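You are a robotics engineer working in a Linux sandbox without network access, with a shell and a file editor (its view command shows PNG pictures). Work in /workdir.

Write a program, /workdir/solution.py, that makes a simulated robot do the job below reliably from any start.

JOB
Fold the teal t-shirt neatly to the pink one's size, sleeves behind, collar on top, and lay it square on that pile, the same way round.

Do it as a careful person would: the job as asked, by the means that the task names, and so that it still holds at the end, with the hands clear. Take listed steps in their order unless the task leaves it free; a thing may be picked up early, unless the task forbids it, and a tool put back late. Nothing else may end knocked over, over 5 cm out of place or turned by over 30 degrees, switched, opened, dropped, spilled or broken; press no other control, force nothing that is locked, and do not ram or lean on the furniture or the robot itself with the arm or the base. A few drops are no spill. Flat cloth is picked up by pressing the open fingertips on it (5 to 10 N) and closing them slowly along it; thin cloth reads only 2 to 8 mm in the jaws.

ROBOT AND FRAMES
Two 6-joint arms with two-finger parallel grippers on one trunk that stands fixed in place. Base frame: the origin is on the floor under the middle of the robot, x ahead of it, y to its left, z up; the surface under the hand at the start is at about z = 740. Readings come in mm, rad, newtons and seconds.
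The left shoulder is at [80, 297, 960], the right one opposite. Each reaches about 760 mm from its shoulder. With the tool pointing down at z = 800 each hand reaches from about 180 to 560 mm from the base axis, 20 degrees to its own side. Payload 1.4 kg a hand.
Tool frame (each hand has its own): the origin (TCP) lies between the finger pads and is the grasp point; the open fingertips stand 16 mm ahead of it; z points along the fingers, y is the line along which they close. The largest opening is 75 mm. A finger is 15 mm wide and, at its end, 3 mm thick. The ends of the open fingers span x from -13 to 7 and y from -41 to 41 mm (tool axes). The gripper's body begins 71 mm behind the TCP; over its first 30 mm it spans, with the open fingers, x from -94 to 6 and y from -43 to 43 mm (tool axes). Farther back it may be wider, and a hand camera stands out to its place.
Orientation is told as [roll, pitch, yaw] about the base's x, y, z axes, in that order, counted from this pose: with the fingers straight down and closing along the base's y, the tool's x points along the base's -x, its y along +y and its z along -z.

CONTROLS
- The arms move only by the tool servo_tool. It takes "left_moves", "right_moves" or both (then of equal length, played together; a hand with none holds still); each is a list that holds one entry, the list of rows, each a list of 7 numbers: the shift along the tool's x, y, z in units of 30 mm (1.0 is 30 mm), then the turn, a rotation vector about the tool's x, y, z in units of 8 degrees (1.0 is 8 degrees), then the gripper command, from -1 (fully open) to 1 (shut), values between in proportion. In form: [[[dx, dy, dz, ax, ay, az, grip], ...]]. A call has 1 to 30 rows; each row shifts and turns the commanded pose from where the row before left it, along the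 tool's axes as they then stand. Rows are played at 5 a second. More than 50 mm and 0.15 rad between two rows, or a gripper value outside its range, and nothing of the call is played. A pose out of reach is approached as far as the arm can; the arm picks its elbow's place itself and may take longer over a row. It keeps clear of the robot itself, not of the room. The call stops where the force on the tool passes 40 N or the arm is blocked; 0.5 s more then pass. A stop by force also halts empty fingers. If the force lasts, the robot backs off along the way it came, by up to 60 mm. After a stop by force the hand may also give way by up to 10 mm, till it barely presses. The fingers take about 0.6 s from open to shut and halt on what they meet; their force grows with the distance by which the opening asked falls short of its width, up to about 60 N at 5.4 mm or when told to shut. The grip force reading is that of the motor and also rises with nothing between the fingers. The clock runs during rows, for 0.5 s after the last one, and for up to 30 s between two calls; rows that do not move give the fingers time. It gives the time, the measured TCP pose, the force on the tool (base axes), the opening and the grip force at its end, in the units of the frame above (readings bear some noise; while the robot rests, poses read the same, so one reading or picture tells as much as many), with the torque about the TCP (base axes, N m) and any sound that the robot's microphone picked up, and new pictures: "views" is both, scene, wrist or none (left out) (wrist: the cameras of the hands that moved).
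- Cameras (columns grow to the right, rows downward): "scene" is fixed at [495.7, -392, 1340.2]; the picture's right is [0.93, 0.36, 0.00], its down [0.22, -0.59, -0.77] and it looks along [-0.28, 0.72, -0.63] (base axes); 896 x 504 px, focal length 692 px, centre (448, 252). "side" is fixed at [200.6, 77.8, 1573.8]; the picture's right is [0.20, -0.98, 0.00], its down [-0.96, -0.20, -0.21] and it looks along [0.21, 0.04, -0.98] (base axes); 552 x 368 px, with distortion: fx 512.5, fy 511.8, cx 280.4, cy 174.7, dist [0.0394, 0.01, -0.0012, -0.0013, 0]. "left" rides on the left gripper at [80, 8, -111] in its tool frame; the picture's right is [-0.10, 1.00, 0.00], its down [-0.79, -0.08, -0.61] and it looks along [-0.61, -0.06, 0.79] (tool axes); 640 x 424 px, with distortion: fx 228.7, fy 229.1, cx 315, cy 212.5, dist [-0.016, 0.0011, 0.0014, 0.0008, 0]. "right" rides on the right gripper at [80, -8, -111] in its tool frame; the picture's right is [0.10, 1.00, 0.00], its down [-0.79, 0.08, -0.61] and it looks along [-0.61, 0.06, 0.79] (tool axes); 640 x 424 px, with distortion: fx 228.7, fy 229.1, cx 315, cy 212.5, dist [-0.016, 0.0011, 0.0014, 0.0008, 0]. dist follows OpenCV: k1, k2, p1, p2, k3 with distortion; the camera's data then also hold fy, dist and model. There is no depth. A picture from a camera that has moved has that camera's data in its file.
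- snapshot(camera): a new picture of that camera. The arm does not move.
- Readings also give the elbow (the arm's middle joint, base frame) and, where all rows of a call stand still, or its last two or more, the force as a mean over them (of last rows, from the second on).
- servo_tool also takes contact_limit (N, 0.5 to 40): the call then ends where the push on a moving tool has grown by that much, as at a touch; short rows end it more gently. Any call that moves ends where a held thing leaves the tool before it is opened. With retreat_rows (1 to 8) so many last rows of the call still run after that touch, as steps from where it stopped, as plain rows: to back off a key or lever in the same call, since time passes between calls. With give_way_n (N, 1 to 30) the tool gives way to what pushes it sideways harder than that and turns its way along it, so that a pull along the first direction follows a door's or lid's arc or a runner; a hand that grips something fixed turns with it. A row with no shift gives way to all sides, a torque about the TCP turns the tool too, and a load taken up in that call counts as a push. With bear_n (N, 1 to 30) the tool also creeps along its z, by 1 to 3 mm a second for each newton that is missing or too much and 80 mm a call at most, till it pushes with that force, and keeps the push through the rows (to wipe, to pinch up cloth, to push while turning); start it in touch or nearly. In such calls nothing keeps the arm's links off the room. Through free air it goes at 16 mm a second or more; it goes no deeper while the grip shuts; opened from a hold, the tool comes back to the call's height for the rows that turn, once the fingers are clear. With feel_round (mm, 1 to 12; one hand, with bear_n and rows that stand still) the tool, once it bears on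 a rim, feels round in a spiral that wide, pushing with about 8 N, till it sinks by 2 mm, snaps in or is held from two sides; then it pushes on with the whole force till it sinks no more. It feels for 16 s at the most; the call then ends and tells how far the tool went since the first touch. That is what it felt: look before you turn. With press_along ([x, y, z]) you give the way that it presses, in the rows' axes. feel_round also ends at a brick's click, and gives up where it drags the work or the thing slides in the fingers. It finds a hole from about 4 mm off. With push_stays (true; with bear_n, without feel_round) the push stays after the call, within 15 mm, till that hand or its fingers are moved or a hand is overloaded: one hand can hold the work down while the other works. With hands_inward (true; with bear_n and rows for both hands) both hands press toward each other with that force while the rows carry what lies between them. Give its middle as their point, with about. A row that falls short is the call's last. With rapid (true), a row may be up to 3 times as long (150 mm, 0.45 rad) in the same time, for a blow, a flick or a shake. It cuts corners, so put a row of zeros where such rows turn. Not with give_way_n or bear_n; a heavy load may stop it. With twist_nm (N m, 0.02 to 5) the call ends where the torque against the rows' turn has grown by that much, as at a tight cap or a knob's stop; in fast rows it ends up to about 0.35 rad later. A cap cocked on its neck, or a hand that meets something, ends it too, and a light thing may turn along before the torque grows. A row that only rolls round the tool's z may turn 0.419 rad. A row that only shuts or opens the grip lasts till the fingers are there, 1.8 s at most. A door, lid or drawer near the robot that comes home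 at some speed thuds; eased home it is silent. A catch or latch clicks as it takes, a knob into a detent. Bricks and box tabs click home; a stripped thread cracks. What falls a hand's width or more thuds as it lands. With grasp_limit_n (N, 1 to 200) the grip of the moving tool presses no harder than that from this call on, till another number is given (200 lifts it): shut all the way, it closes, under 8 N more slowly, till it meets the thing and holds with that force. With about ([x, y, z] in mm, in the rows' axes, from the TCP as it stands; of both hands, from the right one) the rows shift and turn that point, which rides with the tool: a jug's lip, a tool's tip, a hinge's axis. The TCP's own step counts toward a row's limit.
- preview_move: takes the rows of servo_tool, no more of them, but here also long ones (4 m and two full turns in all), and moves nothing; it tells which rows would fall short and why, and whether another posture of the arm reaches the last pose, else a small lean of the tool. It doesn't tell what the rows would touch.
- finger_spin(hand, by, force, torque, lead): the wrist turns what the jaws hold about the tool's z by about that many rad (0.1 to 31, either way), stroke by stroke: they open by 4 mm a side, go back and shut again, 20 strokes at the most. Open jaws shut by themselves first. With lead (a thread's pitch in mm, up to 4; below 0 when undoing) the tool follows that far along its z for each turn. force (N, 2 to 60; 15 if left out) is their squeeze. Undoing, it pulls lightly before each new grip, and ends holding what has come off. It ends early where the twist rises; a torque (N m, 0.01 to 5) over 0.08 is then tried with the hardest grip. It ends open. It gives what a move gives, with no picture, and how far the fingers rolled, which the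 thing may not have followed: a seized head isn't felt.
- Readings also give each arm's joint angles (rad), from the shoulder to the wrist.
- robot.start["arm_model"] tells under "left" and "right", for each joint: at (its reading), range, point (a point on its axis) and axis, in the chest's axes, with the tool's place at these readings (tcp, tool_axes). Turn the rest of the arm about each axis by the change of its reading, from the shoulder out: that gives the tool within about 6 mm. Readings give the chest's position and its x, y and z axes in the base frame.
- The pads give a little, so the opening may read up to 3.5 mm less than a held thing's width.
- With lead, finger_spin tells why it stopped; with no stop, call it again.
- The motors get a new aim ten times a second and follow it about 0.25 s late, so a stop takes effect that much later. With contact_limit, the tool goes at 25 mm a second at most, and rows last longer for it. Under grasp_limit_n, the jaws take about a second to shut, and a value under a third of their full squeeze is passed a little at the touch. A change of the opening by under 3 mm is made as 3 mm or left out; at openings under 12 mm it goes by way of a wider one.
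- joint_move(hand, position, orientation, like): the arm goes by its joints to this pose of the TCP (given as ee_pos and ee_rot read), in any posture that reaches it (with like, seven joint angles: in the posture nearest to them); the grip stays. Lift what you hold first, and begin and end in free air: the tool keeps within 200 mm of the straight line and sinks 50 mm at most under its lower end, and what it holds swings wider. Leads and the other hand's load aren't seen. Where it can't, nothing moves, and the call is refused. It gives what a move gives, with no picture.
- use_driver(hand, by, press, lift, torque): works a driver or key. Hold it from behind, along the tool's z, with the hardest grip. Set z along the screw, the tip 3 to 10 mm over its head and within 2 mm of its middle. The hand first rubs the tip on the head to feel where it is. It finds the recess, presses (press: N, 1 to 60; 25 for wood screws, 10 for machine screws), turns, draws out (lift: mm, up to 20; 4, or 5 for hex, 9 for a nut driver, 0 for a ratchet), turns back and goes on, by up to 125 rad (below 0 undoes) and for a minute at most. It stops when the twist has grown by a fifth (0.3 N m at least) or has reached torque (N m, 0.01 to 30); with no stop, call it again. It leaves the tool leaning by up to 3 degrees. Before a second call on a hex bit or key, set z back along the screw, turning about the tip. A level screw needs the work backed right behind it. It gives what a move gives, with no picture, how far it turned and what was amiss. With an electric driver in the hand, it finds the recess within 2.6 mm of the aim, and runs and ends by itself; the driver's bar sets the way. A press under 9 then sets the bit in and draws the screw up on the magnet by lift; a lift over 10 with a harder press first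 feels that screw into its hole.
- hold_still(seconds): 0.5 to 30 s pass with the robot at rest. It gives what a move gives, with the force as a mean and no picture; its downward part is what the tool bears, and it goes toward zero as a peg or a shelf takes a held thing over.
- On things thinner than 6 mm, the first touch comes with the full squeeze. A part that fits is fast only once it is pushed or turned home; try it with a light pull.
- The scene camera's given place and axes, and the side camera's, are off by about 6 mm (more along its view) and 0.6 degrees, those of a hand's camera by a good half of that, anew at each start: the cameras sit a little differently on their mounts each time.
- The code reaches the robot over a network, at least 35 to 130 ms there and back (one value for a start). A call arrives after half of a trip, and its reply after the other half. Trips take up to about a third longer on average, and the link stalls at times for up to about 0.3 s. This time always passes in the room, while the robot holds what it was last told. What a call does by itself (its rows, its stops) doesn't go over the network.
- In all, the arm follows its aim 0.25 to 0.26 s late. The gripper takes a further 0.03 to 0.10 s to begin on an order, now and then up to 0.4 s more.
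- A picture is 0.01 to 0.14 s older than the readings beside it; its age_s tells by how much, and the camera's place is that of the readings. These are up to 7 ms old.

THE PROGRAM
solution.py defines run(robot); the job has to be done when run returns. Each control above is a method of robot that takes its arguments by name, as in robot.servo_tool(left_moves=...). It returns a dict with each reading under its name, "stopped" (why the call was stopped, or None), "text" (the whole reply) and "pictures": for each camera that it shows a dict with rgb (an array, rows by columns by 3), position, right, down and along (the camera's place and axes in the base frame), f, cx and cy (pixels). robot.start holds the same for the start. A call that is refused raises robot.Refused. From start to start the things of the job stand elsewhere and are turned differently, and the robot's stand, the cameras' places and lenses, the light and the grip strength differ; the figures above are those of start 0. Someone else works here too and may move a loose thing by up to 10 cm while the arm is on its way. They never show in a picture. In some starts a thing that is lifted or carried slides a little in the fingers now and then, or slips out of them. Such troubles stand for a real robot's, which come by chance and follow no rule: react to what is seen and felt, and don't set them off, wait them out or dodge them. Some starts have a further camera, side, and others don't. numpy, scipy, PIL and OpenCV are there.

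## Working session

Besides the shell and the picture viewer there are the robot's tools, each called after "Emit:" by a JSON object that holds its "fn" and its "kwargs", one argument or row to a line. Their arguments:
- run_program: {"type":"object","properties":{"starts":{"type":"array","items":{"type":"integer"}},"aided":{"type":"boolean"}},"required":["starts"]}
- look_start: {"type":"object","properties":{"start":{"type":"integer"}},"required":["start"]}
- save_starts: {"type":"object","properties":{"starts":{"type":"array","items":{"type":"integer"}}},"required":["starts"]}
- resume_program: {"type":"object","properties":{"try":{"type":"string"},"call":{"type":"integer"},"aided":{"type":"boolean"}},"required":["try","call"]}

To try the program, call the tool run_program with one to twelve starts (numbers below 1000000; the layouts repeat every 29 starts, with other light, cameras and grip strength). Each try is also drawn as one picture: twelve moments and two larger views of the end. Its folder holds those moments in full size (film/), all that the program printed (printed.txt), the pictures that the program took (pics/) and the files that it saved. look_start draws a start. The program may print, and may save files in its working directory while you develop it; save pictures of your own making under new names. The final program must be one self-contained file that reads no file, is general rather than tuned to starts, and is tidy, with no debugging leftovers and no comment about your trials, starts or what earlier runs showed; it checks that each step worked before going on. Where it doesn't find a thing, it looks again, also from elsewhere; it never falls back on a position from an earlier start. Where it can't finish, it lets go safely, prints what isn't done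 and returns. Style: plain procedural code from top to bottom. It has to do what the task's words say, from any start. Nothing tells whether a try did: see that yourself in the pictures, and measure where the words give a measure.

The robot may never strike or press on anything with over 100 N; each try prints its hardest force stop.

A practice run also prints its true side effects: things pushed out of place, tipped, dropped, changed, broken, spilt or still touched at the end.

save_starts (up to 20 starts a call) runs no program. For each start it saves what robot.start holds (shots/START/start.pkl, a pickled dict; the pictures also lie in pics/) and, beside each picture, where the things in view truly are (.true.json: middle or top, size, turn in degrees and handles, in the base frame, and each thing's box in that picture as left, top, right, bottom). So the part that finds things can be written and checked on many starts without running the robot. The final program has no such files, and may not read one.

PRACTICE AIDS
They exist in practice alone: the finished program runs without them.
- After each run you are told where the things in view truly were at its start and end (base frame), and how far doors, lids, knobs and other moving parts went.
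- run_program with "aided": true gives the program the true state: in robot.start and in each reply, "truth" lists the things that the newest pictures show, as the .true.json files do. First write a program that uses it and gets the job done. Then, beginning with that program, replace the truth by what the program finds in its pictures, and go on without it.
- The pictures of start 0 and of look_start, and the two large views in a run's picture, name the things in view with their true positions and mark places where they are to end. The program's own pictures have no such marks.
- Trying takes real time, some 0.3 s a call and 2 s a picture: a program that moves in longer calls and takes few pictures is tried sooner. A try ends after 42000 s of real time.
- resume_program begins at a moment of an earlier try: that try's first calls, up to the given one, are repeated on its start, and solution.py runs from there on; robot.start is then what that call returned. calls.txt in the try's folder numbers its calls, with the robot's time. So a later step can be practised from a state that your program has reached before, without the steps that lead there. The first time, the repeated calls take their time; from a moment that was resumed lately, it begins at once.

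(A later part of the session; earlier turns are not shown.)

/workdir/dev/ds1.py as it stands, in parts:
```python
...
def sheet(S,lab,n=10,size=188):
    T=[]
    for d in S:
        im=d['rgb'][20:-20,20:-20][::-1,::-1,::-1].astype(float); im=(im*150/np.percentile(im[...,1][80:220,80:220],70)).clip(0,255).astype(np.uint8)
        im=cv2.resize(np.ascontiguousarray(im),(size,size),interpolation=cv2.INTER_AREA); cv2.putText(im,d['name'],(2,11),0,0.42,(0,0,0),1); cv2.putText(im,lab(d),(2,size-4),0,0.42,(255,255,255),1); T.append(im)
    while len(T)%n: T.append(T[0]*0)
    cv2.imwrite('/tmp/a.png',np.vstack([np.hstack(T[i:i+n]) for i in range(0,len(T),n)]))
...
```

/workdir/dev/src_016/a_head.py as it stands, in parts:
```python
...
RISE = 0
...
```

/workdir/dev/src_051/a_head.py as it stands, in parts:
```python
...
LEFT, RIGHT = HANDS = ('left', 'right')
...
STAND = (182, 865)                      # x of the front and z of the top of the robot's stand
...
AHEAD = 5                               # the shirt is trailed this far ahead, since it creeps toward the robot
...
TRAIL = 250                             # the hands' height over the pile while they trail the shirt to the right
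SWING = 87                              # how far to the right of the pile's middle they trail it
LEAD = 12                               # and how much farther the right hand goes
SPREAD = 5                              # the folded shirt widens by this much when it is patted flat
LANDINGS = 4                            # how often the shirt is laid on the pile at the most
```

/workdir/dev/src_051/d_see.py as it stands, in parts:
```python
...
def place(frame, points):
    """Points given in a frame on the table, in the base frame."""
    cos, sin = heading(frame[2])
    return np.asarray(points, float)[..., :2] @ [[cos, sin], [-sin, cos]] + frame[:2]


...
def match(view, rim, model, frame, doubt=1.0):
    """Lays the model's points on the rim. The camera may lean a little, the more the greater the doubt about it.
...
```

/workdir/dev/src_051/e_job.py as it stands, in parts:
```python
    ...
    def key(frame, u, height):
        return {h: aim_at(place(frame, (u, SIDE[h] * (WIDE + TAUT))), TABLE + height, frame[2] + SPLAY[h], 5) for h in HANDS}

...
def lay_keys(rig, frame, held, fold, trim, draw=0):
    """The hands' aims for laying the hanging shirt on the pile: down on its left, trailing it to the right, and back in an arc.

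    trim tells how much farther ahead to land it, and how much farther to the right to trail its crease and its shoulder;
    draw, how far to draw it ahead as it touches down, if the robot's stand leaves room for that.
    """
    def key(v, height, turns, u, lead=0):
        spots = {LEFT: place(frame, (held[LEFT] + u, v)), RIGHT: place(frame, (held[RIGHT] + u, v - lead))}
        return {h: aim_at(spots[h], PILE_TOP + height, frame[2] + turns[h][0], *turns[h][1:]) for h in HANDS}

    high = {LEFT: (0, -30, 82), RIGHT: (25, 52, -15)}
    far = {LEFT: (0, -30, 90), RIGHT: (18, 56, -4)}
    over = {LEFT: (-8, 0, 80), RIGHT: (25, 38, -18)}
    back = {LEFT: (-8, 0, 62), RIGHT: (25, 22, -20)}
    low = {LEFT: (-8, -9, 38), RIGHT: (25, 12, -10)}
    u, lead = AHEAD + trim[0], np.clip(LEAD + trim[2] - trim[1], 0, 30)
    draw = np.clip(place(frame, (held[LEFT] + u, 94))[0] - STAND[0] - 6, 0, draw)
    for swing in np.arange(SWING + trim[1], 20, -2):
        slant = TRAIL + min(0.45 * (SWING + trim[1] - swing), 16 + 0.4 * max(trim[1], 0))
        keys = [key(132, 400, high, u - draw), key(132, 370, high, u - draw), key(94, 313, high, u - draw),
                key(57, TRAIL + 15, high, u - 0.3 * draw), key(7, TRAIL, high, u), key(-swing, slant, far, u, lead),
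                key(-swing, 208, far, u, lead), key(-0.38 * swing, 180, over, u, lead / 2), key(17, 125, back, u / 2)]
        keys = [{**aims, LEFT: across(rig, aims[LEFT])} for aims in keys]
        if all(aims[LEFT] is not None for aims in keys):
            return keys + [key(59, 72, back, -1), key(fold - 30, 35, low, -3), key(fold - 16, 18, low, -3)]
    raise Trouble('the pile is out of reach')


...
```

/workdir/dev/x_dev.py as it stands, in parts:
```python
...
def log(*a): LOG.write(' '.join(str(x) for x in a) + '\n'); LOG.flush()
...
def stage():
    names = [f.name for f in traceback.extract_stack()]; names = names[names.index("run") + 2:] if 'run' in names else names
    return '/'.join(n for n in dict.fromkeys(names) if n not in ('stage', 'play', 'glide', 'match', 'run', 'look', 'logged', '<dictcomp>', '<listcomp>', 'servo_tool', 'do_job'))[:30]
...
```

```bash
cd /workdir && for r in 048_start283 049_start312 049_start304; do echo == $r; grep -A14 "= follow_pile" runs/$r/log.txt | tail -17 | cut -c1-170; done; cat dev/var.py
```

```text
== 048_start283
 63 take_side/pinch/set_fingers t=103.8 l [289.2  92.4 741.2] [-2. -7. -8.] F [ 1. -0. 10.] w 6.1 34.1  wall 1290
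--
  = follow_pile [ 335.3 -340.4   10.4] 
  = widest_swing -59.0 [-30, -30, -30, -30, -30, -22, -24, -10, -8] draw (0,) trim [0.4 0.  0. ]
 79 lay_on_pile                t=130.1 l [ 209.7 -229.1 1183.3] [-84.  -0. -20.] F [-2.  4. -2.] w 4.4 55.9  wall 2080
 79 lay_on_pile                t=130.1 r [ 395.  -194.9 1180. ] [ 27. -49.  14.] F [0. 0. 1.] w 4.8 42.2  wall 2080
   TRUE [[424, -159, 1128], [421, -200, 934], [338, -242, 838], [332, -159, 1046]] [418.0, -197.0, 1113.0] 1206.0 wall 2080
 80 lay_on_pile                t=134.2 l [ 244.5 -420.7  993.4] [-92.  -4. -14.] F [-4. 10.  0.] w 4.2 55.9  wall 2178
 80 lay_on_pile                t=134.2 r [ 433.2 -391.2  989.3] [ 13. -56.  17.] F [-0. -2.  1.] w 4.6 41.6  wall 2178
   TRUE [[467, -359, 940], [459, -378, 782], [345, -298, 784], [375, -350, 857]] [463.0, -393.0, 927.0] 1018.0 wall 2178
 81 lay_on_pile                t=138.0 l [ 215.3 -281.4  805.1] [-42.   3.  -7.] F [ 2. -3.  2.] w 4.2 55.9  wall 2303
 81 lay_on_pile                t=138.0 r [ 398.7 -244.2  800.4] [ 11. -12.  32.] F [-1. -1.  0.] w 4.6 41.3  wall 2303
   TRUE [[441, -259, 783], [458, -378, 782], [344, -298, 782], [368, -310, 783]] [442.0, -291.0, 788.0] 834.0 wall 2303
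 82 lay_on_pile                t=139.4 l [ 212.5 -276.3  803.4] [-56.   2.  -4.] F [ 2. -3.  1.] w 4.2 55.9  wall 2365
   TRUE [[441, -259, 783], [458, -378, 782], [344, -298, 782], [368, -310, 783]] [442.0, -291.0, 788.0] 837.0 wall 2365
 83 lay_on_pile/let_go/set_fingers t=140.7 r [ 398.1 -244.3  799.2] [ 11. -12.  32.] F [-1. -1.  0.] w 21.6 0.1  wall 2417
 84 lay_on_pile/let_go/shift   t=142.2 r [ 395.3 -222.3  864.4] [ 11. -12.  32.] F [ 0. -1. -1.] w 21.6 0.0  wall 2467
== 049_start312
 65 take_side                  t=116.7 l [294.5 100.  776.5] [-56. -12.   1.] F [1. 0. 2.] w 3.8 56.4  wall 1947
--
  = follow_pile [ 338.2 -343.    10.4] 
  = widest_swing -53.0 [-30, -30, -30, -30, -30, -24, -26, -14, -10] draw (0,) trim [-2.3  0.   0. ]
 79 lay_on_pile                t=140.1 l [ 204.9 -232.4 1181.9] [-84.  -1. -20.] F [-4.  6. -4.] w 3.8 55.8  wall 2913
 79 lay_on_pile                t=140.1 r [ 400.3 -198.7 1181.3] [ 27. -49.  13.] F [-1.  1. -1.] w 4.3 55.9  wall 2913
 80 lay_on_pile                t=144.6 l [ 239.7 -418.3  993. ] [-92.  -4. -16.] F [-4.  9.  0.] w 3.6 55.8  wall 3055
 80 lay_on_pile                t=144.6 r [ 434.6 -387.4  991.1] [ 12. -56.  18.] F [1. 0. 1.] w 4.3 56.1  wall 3055
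 81 lay_on_pile                t=148.4 l [ 212.6 -283.8  806.8] [-42.   3.  -6.] F [ 2. -4. -0.] w 3.4 56.2  wall 3175
 81 lay_on_pile                t=148.4 r [ 404.2 -246.3  800.4] [ 11. -12.  31.] F [ 1. -2.  1.] w 4.3 56.0  wall 3175
 82 lay_on_pile                t=149.9 l [ 210.4 -279.3  803.9] [-56.   1.  -4.] F [ 0. -1.  2.] w 3.4 56.1  wall 3237
 83 lay_on_pile/let_go/set_fingers t=155.7 r [ 405.  -245.6  799.6] [ 11. -12.  31.] F [ 0. -0.  1.] w 22.3 0.1  wall 3464
 84 lay_on_pile/let_go/shift   t=157.3 r [ 401.  -224.1  863.9] [ 11. -12.  31.] F [ 2. -0. -1.] w 22.3 0.1  wall 3513
 85 lay_on_pile/inspect        t=160.2 r [ 331.9 -297.9 1044. ] [-11.   0.  96.] F [ 0. -0. -1.] w 22.3 0.1  wall 3576
 87 lay_on_pile/inspect        t=161.7 r [ 340.1 -367.2 1041.2] [-9.  3. 96.] F [-1.  1. -1.] w 22.3 0.0  wall 3609
  = search_print (array([ -29.3, -418.3,   11.4]), np.float32(0.88676625)) 
  = furrow 0.02
== 049_start304
 65 take_side                  t=113.2 l [297.2 104.9 777.4] [-57.  -9.   1.] F [-2. -1.  1.] w 5.3 31.9  wall 1749
--
  = follow_pile [ 368.8 -308.    10.8] 
  = widest_swing -87.0 [-30, -30, -30, -30, -30, -16, -16, 0, 0] draw (0,) trim [-0.1  0.   0. ]
 79 lay_on_pile                t=135.2 l [ 240.5 -196.1 1185.6] [-85.   2. -21.] F [-3.  4. -4.] w 5.1 31.4  wall 2587
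 79 lay_on_pile                t=135.2 r [ 427.5 -162.4 1180.3] [ 23. -52.  19.] F [-0.  1. -1.] w 4.8 37.5  wall 2587
 80 lay_on_pile                t=139.6 l [ 285.6 -415.4  990.7] [-92.  -1.  -7.] F [ 5. -9. -1.] w 5.1 30.8  wall 2744
 80 lay_on_pile                t=139.6 r [ 473.4 -384.9  992. ] [  4. -58.  27.] F [-1. -0.  1.] w 4.8 37.9  wall 2744
 81 lay_on_pile                t=143.4 l [ 242.7 -252.7  804.8] [-43.   6.  -4.] F [ 2. -3.  0.] w 4.4 49.4  wall 2925
 81 lay_on_pile                t=143.4 r [ 429.8 -212.6  798.8] [  9. -15.  35.] F [-1. -1.  1.] w 4.8 37.9  wall 2925
 82 lay_on_pile                t=145.0 l [ 241.9 -243.1  800.9] [-61.   4.   4.] F [ 2. -3.  0.] w 4.4 49.9  wall 3011
 83 lay_on_pile/let_go/set_fingers t=146.2 r [ 429.3 -212.2  797.6] [  9. -15.  35.] F [-1. -0.  0.] w 22.0 0.2  wall 3059
 84 lay_on_pile/let_go/shift   t=147.8 r [ 428.5 -190.4  860.6] [  9. -15.  35.] F [ 0.  0. -1.] w 22.0 0.0  wall 3125
 85 lay_on_pile/inspect        t=150.7 r [ 360.9 -263.3 1040.9] [-10.  -1. 100.] F [ 1. -0.  0.] w 22.0 0.1  wall 3238
 87 lay_on_pile/inspect        t=152.2 r [ 370.1 -332.7 1040.8] [-10.   2. 100.] F [-2.  0. -2.] w 22.0 0.1  wall 3302
  = search_print (array([   2.8, -368. ,    8.8]), np.float32(0.93755746)) 
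  = furrow 0.02

VAR = {}
```

```bash
cd /workdir && python3 dev/ds.py && cat > dev/ds3.py <<'E'
import sys; sys.path.insert(0,'/workdir/dev')
from ds1 import *
import re
def notch(d):
    t=(d['teal'].astype(np.float32)>0.5).astype(np.uint8)
    rims=cv2.findContours(t,cv2.RETR_EXTERNAL,cv2.CHAIN_APPROX_SIMPLE)[0]; r=max(rims,key=cv2.contourArea)
    hull=cv2.fillPoly(np.zeros_like(t),[cv2.convexHull(r)],1); body=cv2.fillPoly(np.zeros_like(t),[r],1)
    gap=(hull-body)[170-100:170+60,:170-60].sum(1)
    return gap.max()
def furrow2(d,angles,pc=82,k=15,box=(20,135,5,80)):
    teal=d['teal'].astype(np.float32)[25:170+20,50:140]; shade=d['shade'].astype(np.float32)[25:170+20,50:140]
    cloth=(cv2.morphologyEx(teal,cv2.MORPH_CLOSE,np.ones((9,1)))>0.99).astype(np.uint8)
    shade=cv2.blur(np.minimum(shade,np.percentile(shade,80))*cloth,(3,3))
    dips=cv2.morphologyEx(shade,cv2.MORPH_BLACKHAT,np.ones((k,k)))*cv2.erode(cloth,np.ones((9,9)))
    return np.sort(dips[20:,:80].ravel())[-pc:].mean()
for d in D: d['notch']=notch(d); d['f2']=furrow2(d,0,60,13)
if __name__=='__main__':
    G=[d for d in D if d['old']<0.18]
    S=sorted(G,key=lambda d:-d['notch'])[:20]+sorted(G,key=lambda d:-d['f2'])[:30]
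    sheet(S,lambda d:'n%d f%.2f c%d o%.2f'%(d['notch'],d['f2'],d['cutp'][3],d['old']))
E
python3 dev/ds3.py; grep -n "slant" dev/src_0{35,40,41,43}/e_job.py | cut -c1-170
```

```text
160
dev/src_035/e_job.py:235:        slant = TRAIL + min(0.45 * (SWING + trim[1] - swing), 16)
dev/src_035/e_job.py:237:                key(-swing, slant, far, u, lead), key(-swing, 208, far, u, lead), key(-0.38 * swing, 180, over, u, lead / 2), key(17, 125, back, 
dev/src_040/e_job.py:237:        slant = TRAIL + min(0.45 * (SWING + trim[1] - swing), 16 + 0.4 * max(trim[1], 0))
dev/src_040/e_job.py:239:                key(57, TRAIL + 15, high, u - 0.3 * draw), key(7, TRAIL, high, u), key(-swing, slant, far, u, lead),
dev/src_041/e_job.py:238:        slant = TRAIL + min(0.45 * (SWING + trim[1] - swing), 16 + 0.4 * max(trim[1], 0))
dev/src_041/e_job.py:240:                key(57, TRAIL + 15, high, u - 0.3 * draw), key(7, TRAIL, high, u), key(-swing, slant, far, u, lead),
dev/src_043/e_job.py:239:        slant = TRAIL + min(0.45 * (SWING + trim[1] - swing), 16 + 0.4 * max(trim[1], 0))
dev/src_043/e_job.py:241:                key(57, TRAIL + 15, high, u - 0.3 * draw), key(7, TRAIL, high, u), key(-swing, slant, far, u, lead),/workdir/dev/ds3.py:19: RuntimeWarning: overflow encountered in scalar negative
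  S=sorted(G,key=lambda d:-d['notch'])[:20]+sorted(G,key=lambda d:-d['f2'])[:30]
```

View /tmp/a.png

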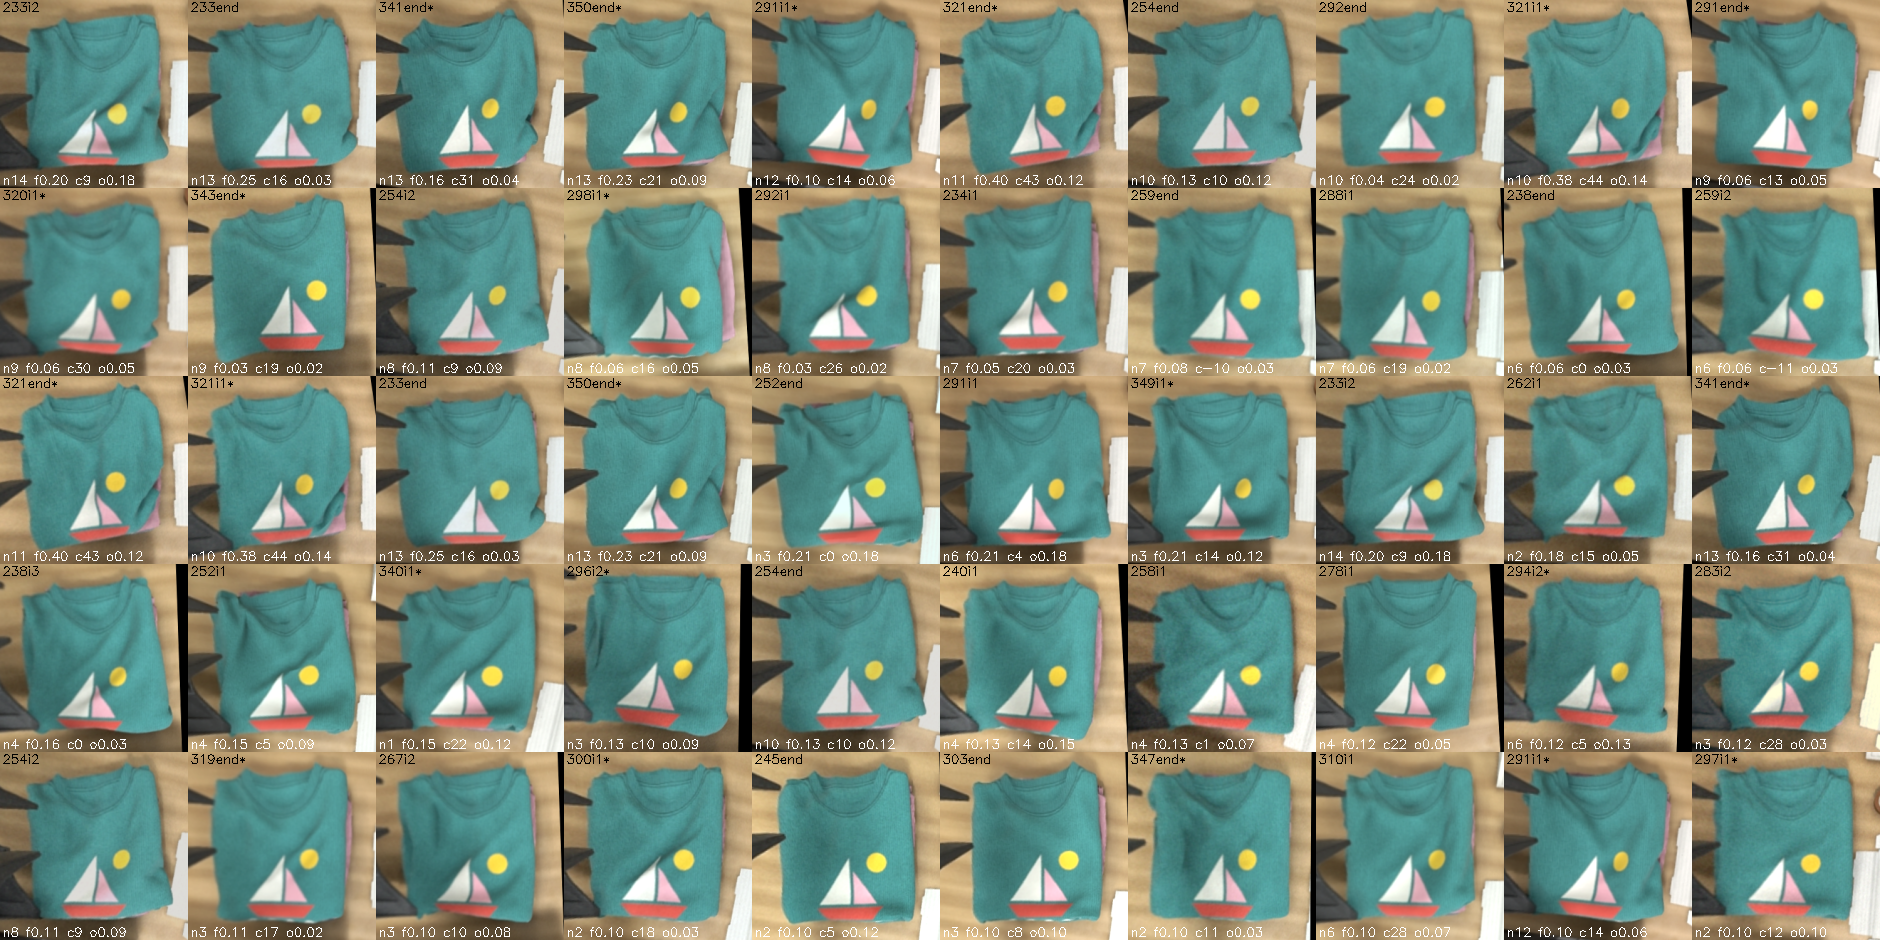

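```bash
cd /workdir && cat > dev/ds4.py <<'E'
import sys; sys.path.insert(0,'/workdir/dev')
from ds3 import *
S=[d for d in D if re.match('(341|350|349|320|321|291|283|254|233|312|292|263|234|262)',d['name'])]
sheet(S,lambda d:'n%d f%.2f c%d o%.2f'%(d['notch'],d['f2'],d['cutp'][3],d['old']),n=9,size=210)
E
python3 dev/ds4.py; ls runs/051_start341/pics | grep right.png | tail -5;  ls runs/051_start350/pics | grep right.png | tail -5
```

```text
085_right.png
106_right.png
109_right.png
122_right.png
124_right.png
084_right.png
106_right.png
108_right.png
121_right.png
123_right.png
```

View /tmp/a.png

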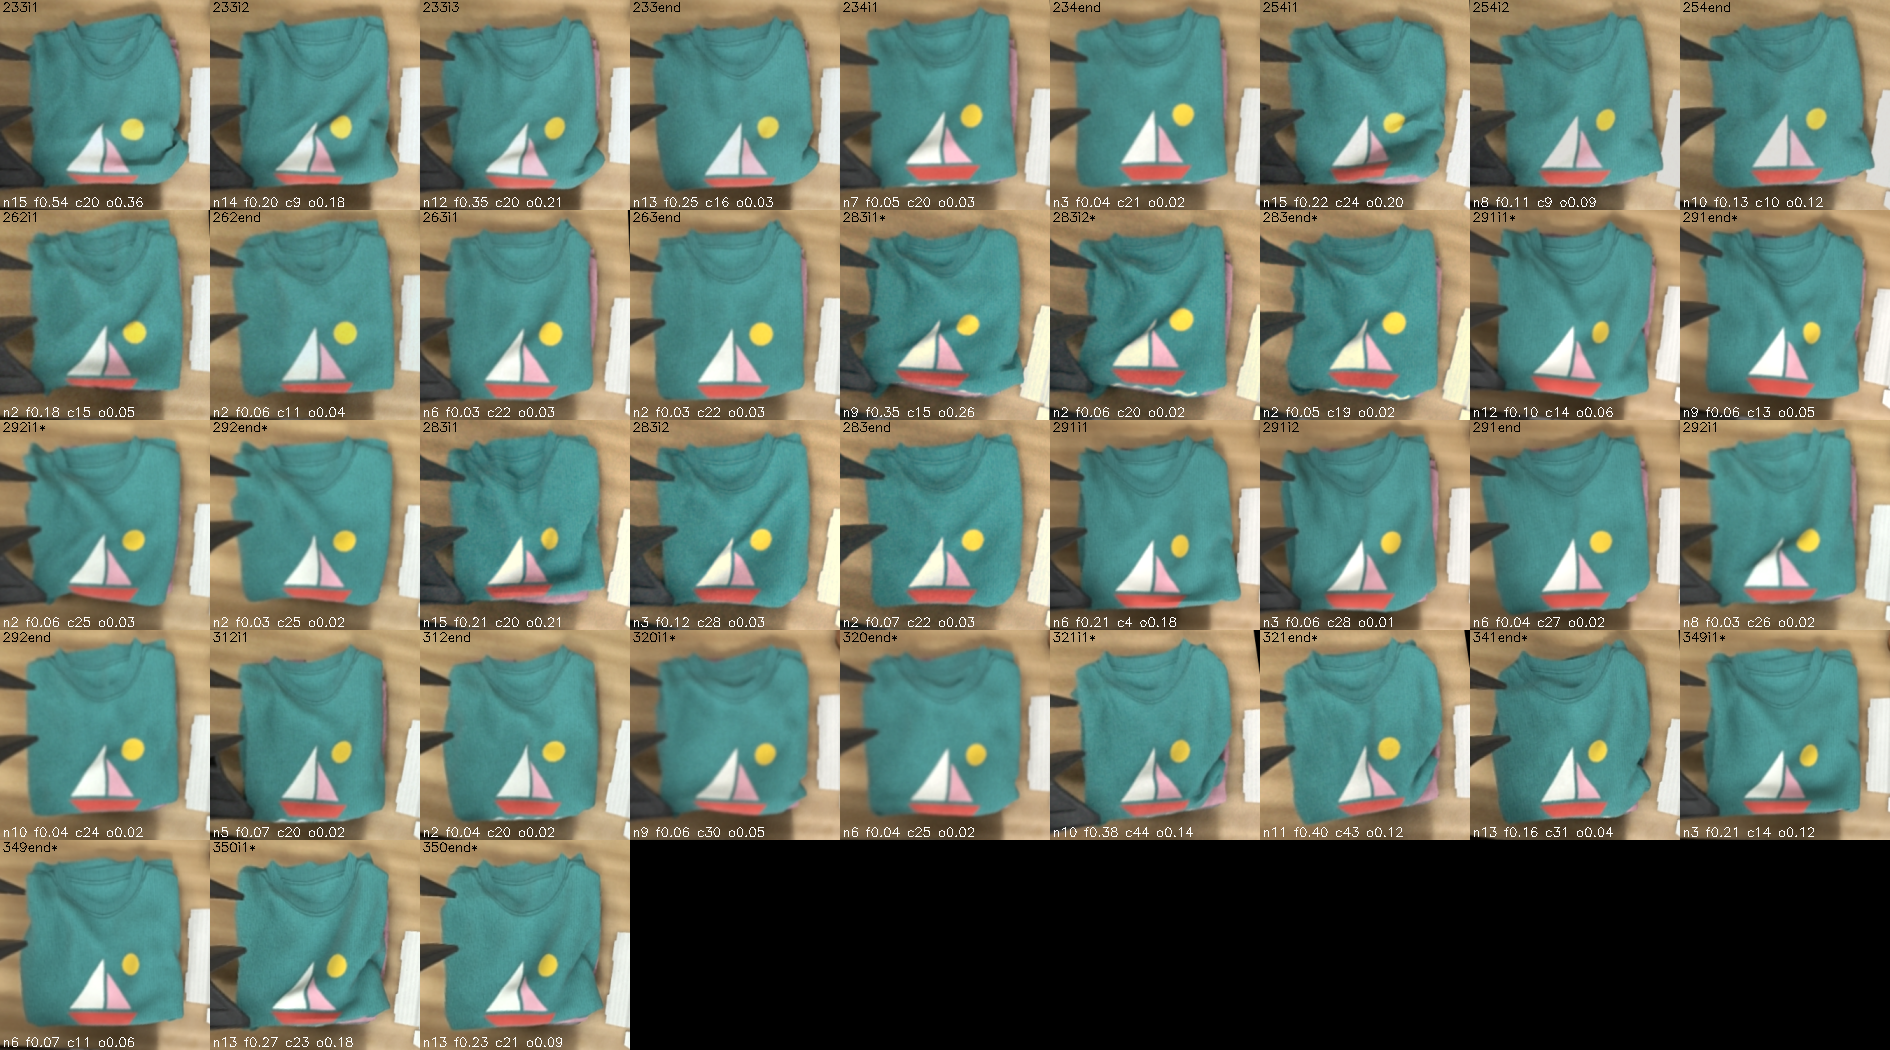

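```bash
cd /workdir; cat dev/x_multi.py | head -70; cat dev/mkm.sh; ls runs | grep -v "^04\|^05" | tr '\n' ' ' | cut -c1-1500; for d in runs/03[0-3]*; do ls $d | grep -c "m_.*left.png"; done | tr '\n' ' '
```

```text
# ---- repeated lays (dev only)
def across2(rig, aim):
    for tilt in sorted(range(-18, 61, 2), key=abs):
        tip, axes = as_read(rig, LEFT, aim + aim_at((0, 0), 0, 0, tilt))
        if aim[4] + tilt <= 10 and room(LEFT, tip, axes[None])[0] > 0.035 and np.linalg.norm((tip + axes @ CAMERA - MOUNT[RIGHT])[:2]) > 118:
            return aim + aim_at((0, 0), 0, 0, tilt)
def keys_for(rig, frame, held, fold, az=None, du=0, span=0, up=0, turn=0, roll=82, ryaw=25, S=96, low_drag=0, rroll=-15):
    def key(v, height, turns, k=0, m=0):
        f = moved(frame, k * du, v, k * turn)
        return {h: aim_at(place(f, (held[h] + AHEAD - SIDE[h] * m * span / 2, 0)), PILE_TOP + height - SIDE[h] * m * up / 2, turns[h][0] + (k * turn if h == RIGHT else 0), *turns[h][1:]) for h in HANDS}
    high = {LEFT: (-8, 0, roll) if az is None else (frame[2], az, roll), RIGHT: (frame[2] + ryaw, 52, rroll)}
    far = {LEFT: (frame[2], -12 if az is None else az, 90), RIGHT: (frame[2] + 18, 56, -4)}
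    over = {LEFT: (frame[2] - 8, 0, 80), RIGHT: (frame[2] + 25, 38, -18)}
    back = {LEFT: (frame[2] - 8, 0, 62), RIGHT: (frame[2] + 25, 22, -20)}
    low = {LEFT: (frame[2] - 8, -9, 38), RIGHT: (frame[2] + 25, 12, -10)}
    for swing in range(S, 20, -2):
        slant = np.sqrt(CHORD ** 2 - (swing - 20) ** 2)
        first = [key(135, 400, high, 1, 1), key(135, 370, high, 1, 1), key(97, 313, high, 1, 1), key(60, slant + 15, high, 0.3, 1), key(10, slant, high, 0, 1)]
        if low_drag: first = [key(200, 400, high, 1, 1), key(200, 370, high, 1, 1), key(165, 290, high, 1, 1), key(120, 225, high, 0.3, 1), key(30, 225, high, 0, 1)]
        middle = first + [key(-swing, slant, far, 0, 0.5), key(-swing, 208, far), key(-0.36 * swing, 180, over), key(20, 125, back)]
        middle = [{**aims, LEFT: across2(rig, aims[LEFT])} for aims in middle]
        if all(aims[LEFT] is not None for aims in middle):
            log('    swing', swing, [round(k[LEFT][3] + k[LEFT][4] - frame[2]) for k in middle])
            return middle + [key(62, 72, back), key(fold - 28, 35, low), key(fold - 14, 18, low)], high, back
    raise Trouble('the pile is out of reach')
WAYS = dict(N=dict(), Z=dict(az=-30), Y=dict(az=-30, span=-8), U=dict(du=-35), V=dict(az=-30, du=-35), T=dict(span=7), M=dict(az=-30, up=12), H=dict(az=-20, turn=18),
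            W=dict(az=-30, low_drag=1), R=dict(az=-30, ryaw=40, rroll=0), P=dict(az=8), X=dict(az=-30, roll=100))
ORDER = 'NZNUNYTVPMHWRX'
def lay_on_pile(rig, held, pile, fold):
    frame = pile['frame']
    start, end = dict(rig['aim']), keys_for(rig, frame, held, fold, **WAYS[ORDER[0]])[0][0]
    def between(way, turned, z):
        return {h: np.r_[start[h][:2] + way * (end[h] - start[h])[:2], z, start[h][3:] + turned * (end[h] - start[h])[3:]] for h in HANDS}
    glide(rig, [between(0.05, 0.3, TABLE + 170), between(0.2, 0.8, TABLE + 350), between(0.45, 0.8, PILE_TOP + 400)], 125)
    for i, name in enumerate(ORDER):
        log('  LAY', name); tag = '%x%s_' % (i, name)
        try:
            keys, high, back = keys_for(rig, frame, held, fold, **WAYS[name])
            glide(rig, keys[:1], 160)
            if not os.environ.get('DRY'): shoot(rig, tag + 'hang', (LEFT, 'scene'))
            glide(rig, keys[1:7], SPEED, watch=False)
            if not os.environ.get('DRY'): shoot(rig, tag + 'swing', (LEFT,))
            glide(rig, keys[7:], SPEED, watch=False)
            if not os.environ.get('DRY'): shoot(rig, tag + 'end', (LEFT, 'scene', 'side'))
        except Trouble as trouble:
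            log('   !! TROUBLE', trouble)
        if i < len(ORDER) - 1:
            neutral = {LEFT: (-8, 0, 82), RIGHT: (frame[2] + 25, 52, -15)}
            glide(rig, [{h: aim_at(place(frame, (held[h] + AHEAD, v)), PILE_TOP + z, *t[h]) for h in HANDS} for v, z, t in ((75, 90, back), (40, 230, neutral), (90, 400, neutral))], 200, watch=False)
    let_go(rig, HANDS, 22 * heading(frame[2] + 90))
SHOW = (); FURROW = 9
cd /workdir; cat src/a_head.py src/b_kin.py src/c_move.py src/d_see.py src/e_job.py dev/x_dev.py dev/x_multi.py dev/var.py > solution.py
004_start0 005_start19 005_start21 005_start26 006_start12 006_start19 006_start21 006_start26 006_start5 007_start0 007_start19 007_start21 007_start26 008_start12 008_start13 008_start15 008_start18 008_start19 008_start21 008_start25 008_start26 008_start28 008_start3 008_start5 008_start8 009_start12 009_start13 009_start15 009_start18 009_start19 009_start21 009_start25 009_start26 009_start28 009_start3 009_start5 009_start8 010_start12 010_start13 010_start15 010_start16 010_start19 010_start21 010_start25 010_start26 010_start28 010_start3 010_start5 010_start8 011_start12 011_start13 011_start15 011_start16 011_start19 011_start21 011_start25 011_start26 011_start28 011_start3 011_start5 011_start8 012_start12 012_start13 012_start15 012_start18 012_start19 012_start21 012_start25 012_start26 012_start28 012_start3 012_start5 012_start8 013_start11 013_start13 013_start17 013_start18 013_start20 013_start23 013_start25 013_start27 013_start28 013_start4 013_start8 013_start9 014_start0 014_start1 014_start11 014_start12 014_start13 014_start17 014_start22 014_start26 014_start27 014_start4 014_start7 014_start8 015_start11 015_start13 015_start17 015_start22 015_start27 015_start4 015_start8 015_start9 016_start1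 016_start11 016_start12 016_start13 016_start17 016_start2 016_start21 016_start22 016_start27 016_start4 016_start7 016_start8 017_start1 017_start11 017_start12 017_start13 017_start17 017_start2 017_start21 017_start22 017_start27 017_start4 017_start7 01
42 42 42 42 42 42 42 42 42 42 0 0 0 0 0 0 0 0 0 0 0 0 0 0 0 0 0 0 0 0 0 0 0 0 0 0 0 0 0 0 0 0 0 0 0 0 
```

```bash
cd /workdir && ls -d runs/030* | tr '\n' ' '; d=$(ls -d runs/030* | head -1); ls $d | grep "end" | head; grep "LAY\|wall" $d/log.txt | grep -A1 LAY | grep -o "t=[0-9.]*\|wall [0-9]*" | tr '\n' ' '; python3 - <<'E'
import glob,cv2,numpy as np
ds=sorted(glob.glob('/workdir/runs/030*'))
ims=[cv2.imread(sorted(glob.glob(d+'/m_*_end_left.png'))[0]) for d in ds[:6]]
cv2.imwrite('/tmp/a.png',np.vstack([np.hstack(ims[:3]),np.hstack(ims[3:6])]))
E
```

```text
runs/030_start13 runs/030_start27 runs/030_start28 runs/030_start34 runs/030_start35 runs/030_start38 runs/030_start44 runs/030_start56 runs/030_start63 runs/030_start67 m_04_0N_end_left.pkl
m_04_0N_end_left.png
m_05_0N_end_scene.pkl
m_05_0N_end_scene.png
m_06_0N_end_side.pkl
m_06_0N_end_side.png
m_10_1U_end_left.pkl
m_10_1U_end_left.png
m_11_1U_end_scene.pkl
m_11_1U_end_scene.png
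wall 2205 wall 2639 wall 3106 wall 3502 wall 3991 wall 4465 wall 4898 wall 5329 wall 5804 wall 6272 wall 6855 wall 7630 wall 8125 wall 8624 
```

View /tmp/a.png

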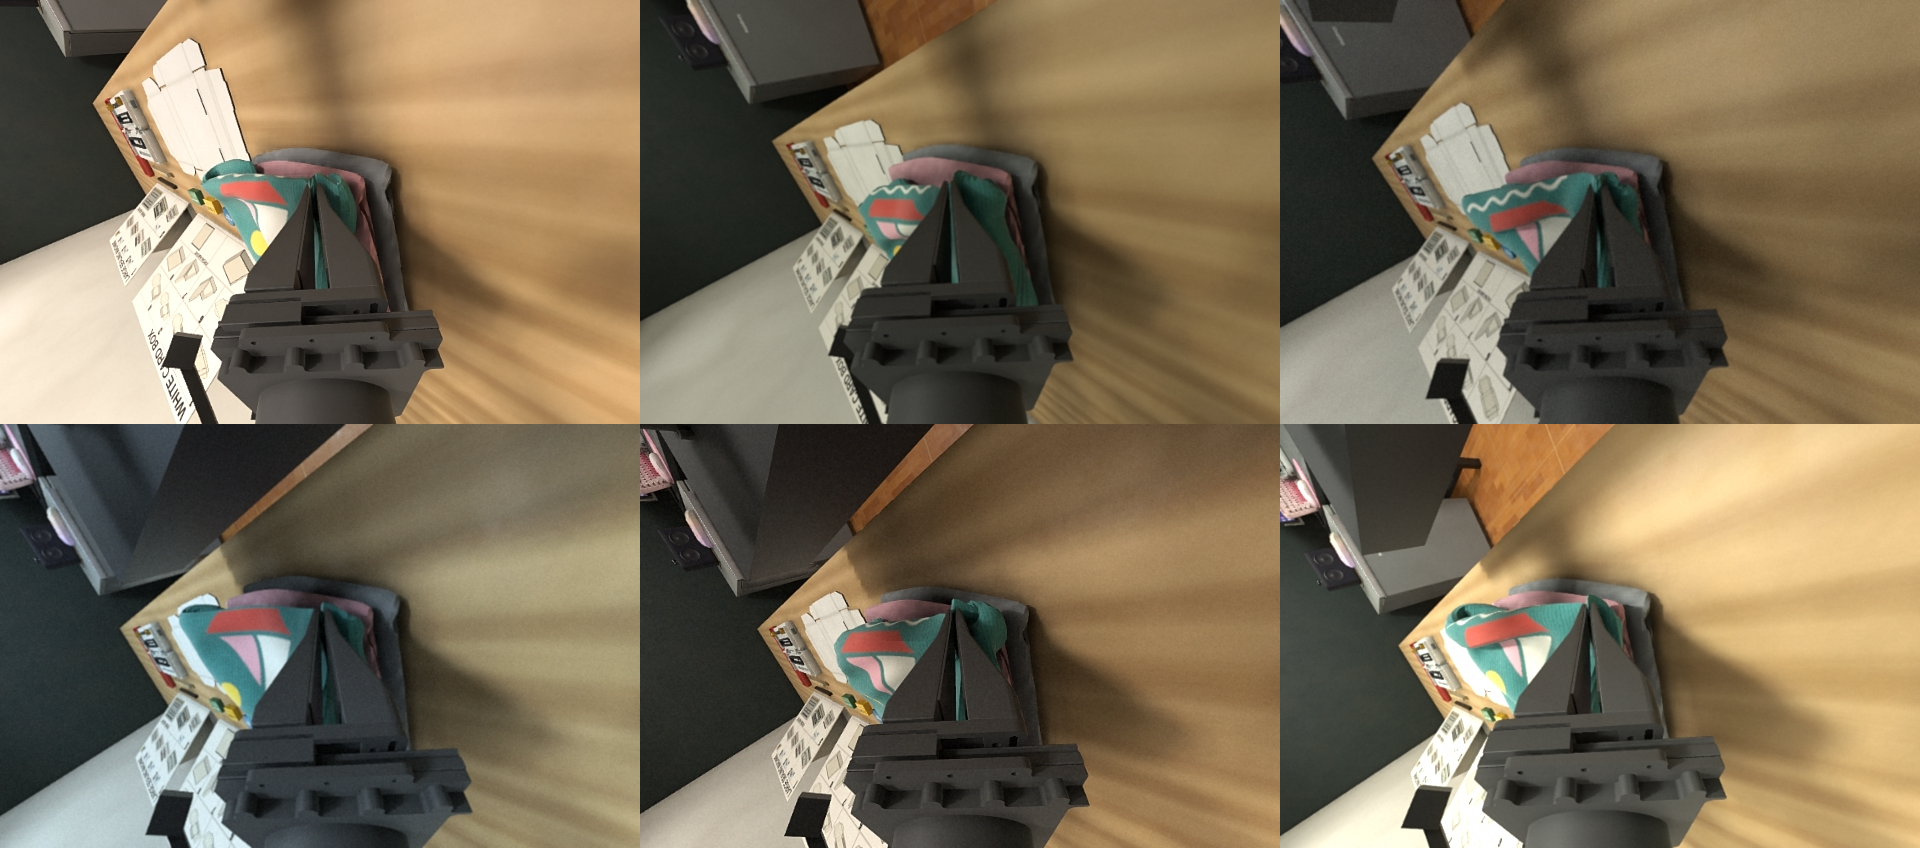

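```bash
cd /workdir && python3 - <<'E'
p='src/e_job.py'; s=open(p).read()
old=s[s.index("    u, lead = AHEAD + trim[0]"):s.index("        keys = [key(132, 400")]
new='''    u = AHEAD + trim[0]
    draw = np.clip(place(frame, (held[LEFT] + u, 94))[0] - STAND[0] - 6, 0, draw)
    for swing in np.arange(SWING + trim[1], 20, -2):
        short = SWING + trim[1] - swing
        slant = TRAIL + min(RISE * short, 16 + 0.4 * max(trim[1], 0))
        lead = np.clip(LEAD + trim[2] - trim[1] + FOLLOW * short, 0, 40)
'''
s=s.replace(old,new); open(p,'w').write(s)
p='src/a_head.py'; s=open(p).read()
s=s.replace("SPREAD = 5 ","RISE = 0.2\nFOLLOW = 0.0\nSPREAD = 5 "); open(p,'w').write(s)
E
cat > dev/x_lim.py <<'E'

# ---- forced landings with variants (dev only)
WAYS = dict(a=(0, 0), b=(0.2, 0), c=(0, 0.8), d=(0.2, 0.8))
ORDER = 'abc'; TRIM = []
_keys2, _inspect2 = lay_keys, inspect
def lay_keys(rig, frame, held, fold, trim, draw=0):
    if not TRIM: TRIM.append(trim.copy())
    way = ORDER[min(INS[0], len(ORDER) - 1)]; globals().update(RISE=WAYS[way][0], FOLLOW=WAYS[way][1]); log('  = way', way)
    return _keys2(rig, frame, held, fold, TRIM[0], 0)
def inspect(rig, pile, *a):
    if 'lay_on' not in stage(): return {'none': 0}, np.zeros(3)
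    r = _inspect2(rig, pile, *a)
    return {'forced': 2 if INS[0] < len(ORDER) else 0}, r[1]
def smooth(rig, frame): pass
E
cat > dev/var.py <<'E'

VAR = {s: dict(ORDER=o) for s, o in zip((1, 30, 59, 88, 2, 31, 60, 89, 22, 51, 80, 109), 'abc bcd cda dab adc bad cba dcb acb bdc cad dba'.split())}
E
cat src/a_head.py src/b_kin.py src/c_move.py src/d_see.py src/e_job.py dev/x_dev.py dev/x_lim.py dev/var.py > solution.py; bash dev/dryall.sh 2 22 | cut -c1-160; grep -h "= way\|= inspect" /tmp/dry/d22/log.txt; grep -h "lay_on_pile  " /tmp/dry/d22/log.txt | cut -c1-110 | head -20; sed -n 1,200p dev/dry3.py | grep -n "<<<" | cut -c1-220
```

```text
2 = widest_swing -79.0 [-30, -30, -30, -30, -30, -6, -8, 0, 0] draw (0,) trim [0.4 0. 0. ]
22 = widest_swing -77.0 [-30, -30, -30, -30, -30, -14, -16, -4, 0] draw (0,) trim [-0.6 0. 0. ]
  = way a
  = way a
  = inspect i1 [0.23, 0.2, 0.03, 0.04, 0.07, 0.29, 0.0] [-2.9 -2.4  2.8]
  = way c
  = inspect i2 [0.23, 0.2, 0.03, 0.04, 0.07, 0.29, 0.0] [-2.9 -2.4  2.8]
  = way b
  = inspect i3 [0.23, 0.2, 0.03, 0.04, 0.07, 0.29, 0.0] [-2.9 -2.4  2.8]
 79 lay_on_pile                t=115.4 l [ 216.  -215.1 1181. ] [-83.   4. -21.] F [-0. -0.  1.] w 5 0.0  wall
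 79 lay_on_pile                t=115.4 r [ 393.7 -186.7 1181. ] [ 24. -50.  16.] F [ 0.  1. -0.] w 5 0.1  wall
 80 lay_on_pile                t=119.4 l [ 248.9 -421.5  989. ] [-90.  -0.  -7.] F [-0. -0.  1.] w 5 0.0  wall
 80 lay_on_pile                t=119.4 r [ 428.6 -404.9  989. ] [  7. -56.  21.] F [ 0.  1. -0.] w 5 0.1  wall
 81 lay_on_pile                t=123.2 l [ 215.5 -259.   799. ] [-38.   7.  -4.] F [-0. -0.  1.] w 5 0.0  wall
 81 lay_on_pile                t=123.2 r [ 393.3 -230.7  799. ] [ 10. -12.  32.] F [ 0.  1. -0.] w 5 0.1  wall
 82 lay_on_pile                t=124.6 l [ 215.5 -259.1  802. ] [-53.   4.   4.] F [-0. -0.  1.] w 5 0.0  wall
 99 lay_on_pile                t=150.2 l [ 216.  -215.1 1181. ] [-83.   4. -21.] F [-0. -0.  1.] w 5 0.0  wall
 99 lay_on_pile                t=150.2 r [ 393.7 -186.7 1181. ] [ 24. -50.  16.] F [ 0.  1. -0.] w 5 0.1  wall
100 lay_on_pile                t=154.4 l [ 248.9 -421.5  989. ] [-90.  -0.  -7.] F [-0. -0.  1.] w 5 0.0  wall
100 lay_on_pile                t=154.4 r [ 429.8 -412.8  989. ] [  7. -56.  21.] F [ 0.  1. -0.] w 5 0.1  wall
101 lay_on_pile                t=158.2 l [ 215.5 -259.   799. ] [-38.   7.  -4.] F [-0. -0.  1.] w 5 0.0  wall
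101 lay_on_pile                t=158.2 r [ 393.3 -230.7  799. ] [ 10. -12.  32.] F [ 0.  1. -0.] w 5 0.1  wall
102 lay_on_pile                t=159.6 l [ 215.5 -259.1  802. ] [-53.   4.   4.] F [-0. -0.  1.] w 5 0.0  wall
119 lay_on_pile                t=185.2 l [ 216.  -215.1 1181. ] [-83.   4. -21.] F [-0. -0.  1.] w 5 0.0  wall
119 lay_on_pile                t=185.2 r [ 393.7 -186.7 1181. ] [ 24. -50.  16.] F [ 0.  1. -0.] w 5 0.1  wall
120 lay_on_pile                t=189.2 l [ 248.9 -421.5  989. ] [-90.  -0.  -7.] F [-0. -0.  1.] w 5 0.0  wall
120 lay_on_pile                t=189.2 r [ 428.6 -404.9  989. ] [  7. -56.  21.] F [ 0.  1. -0.] w 5 0.1  wall
121 lay_on_pile                t=193.0 l [ 215.5 -259.   799. ] [-38.   7.  -4.] F [-0. -0.  1.] w 5 0.0  wall
121 lay_on_pile                t=193.0 r [ 393.3 -230.7  799. ] [ 10. -12.  32.] F [ 0.  1. -0.] w 5 0.1  wall
51:        if bad or len(sys.argv)>2: print(sys.argv[1],'%-28s rows %d gap %.0f@%d'%(st,n,min(g),np.argmin(g)),'margin',m,'body',b,'wall %.0f'%w,'lean',lean,'<<<' if bad else '')
```

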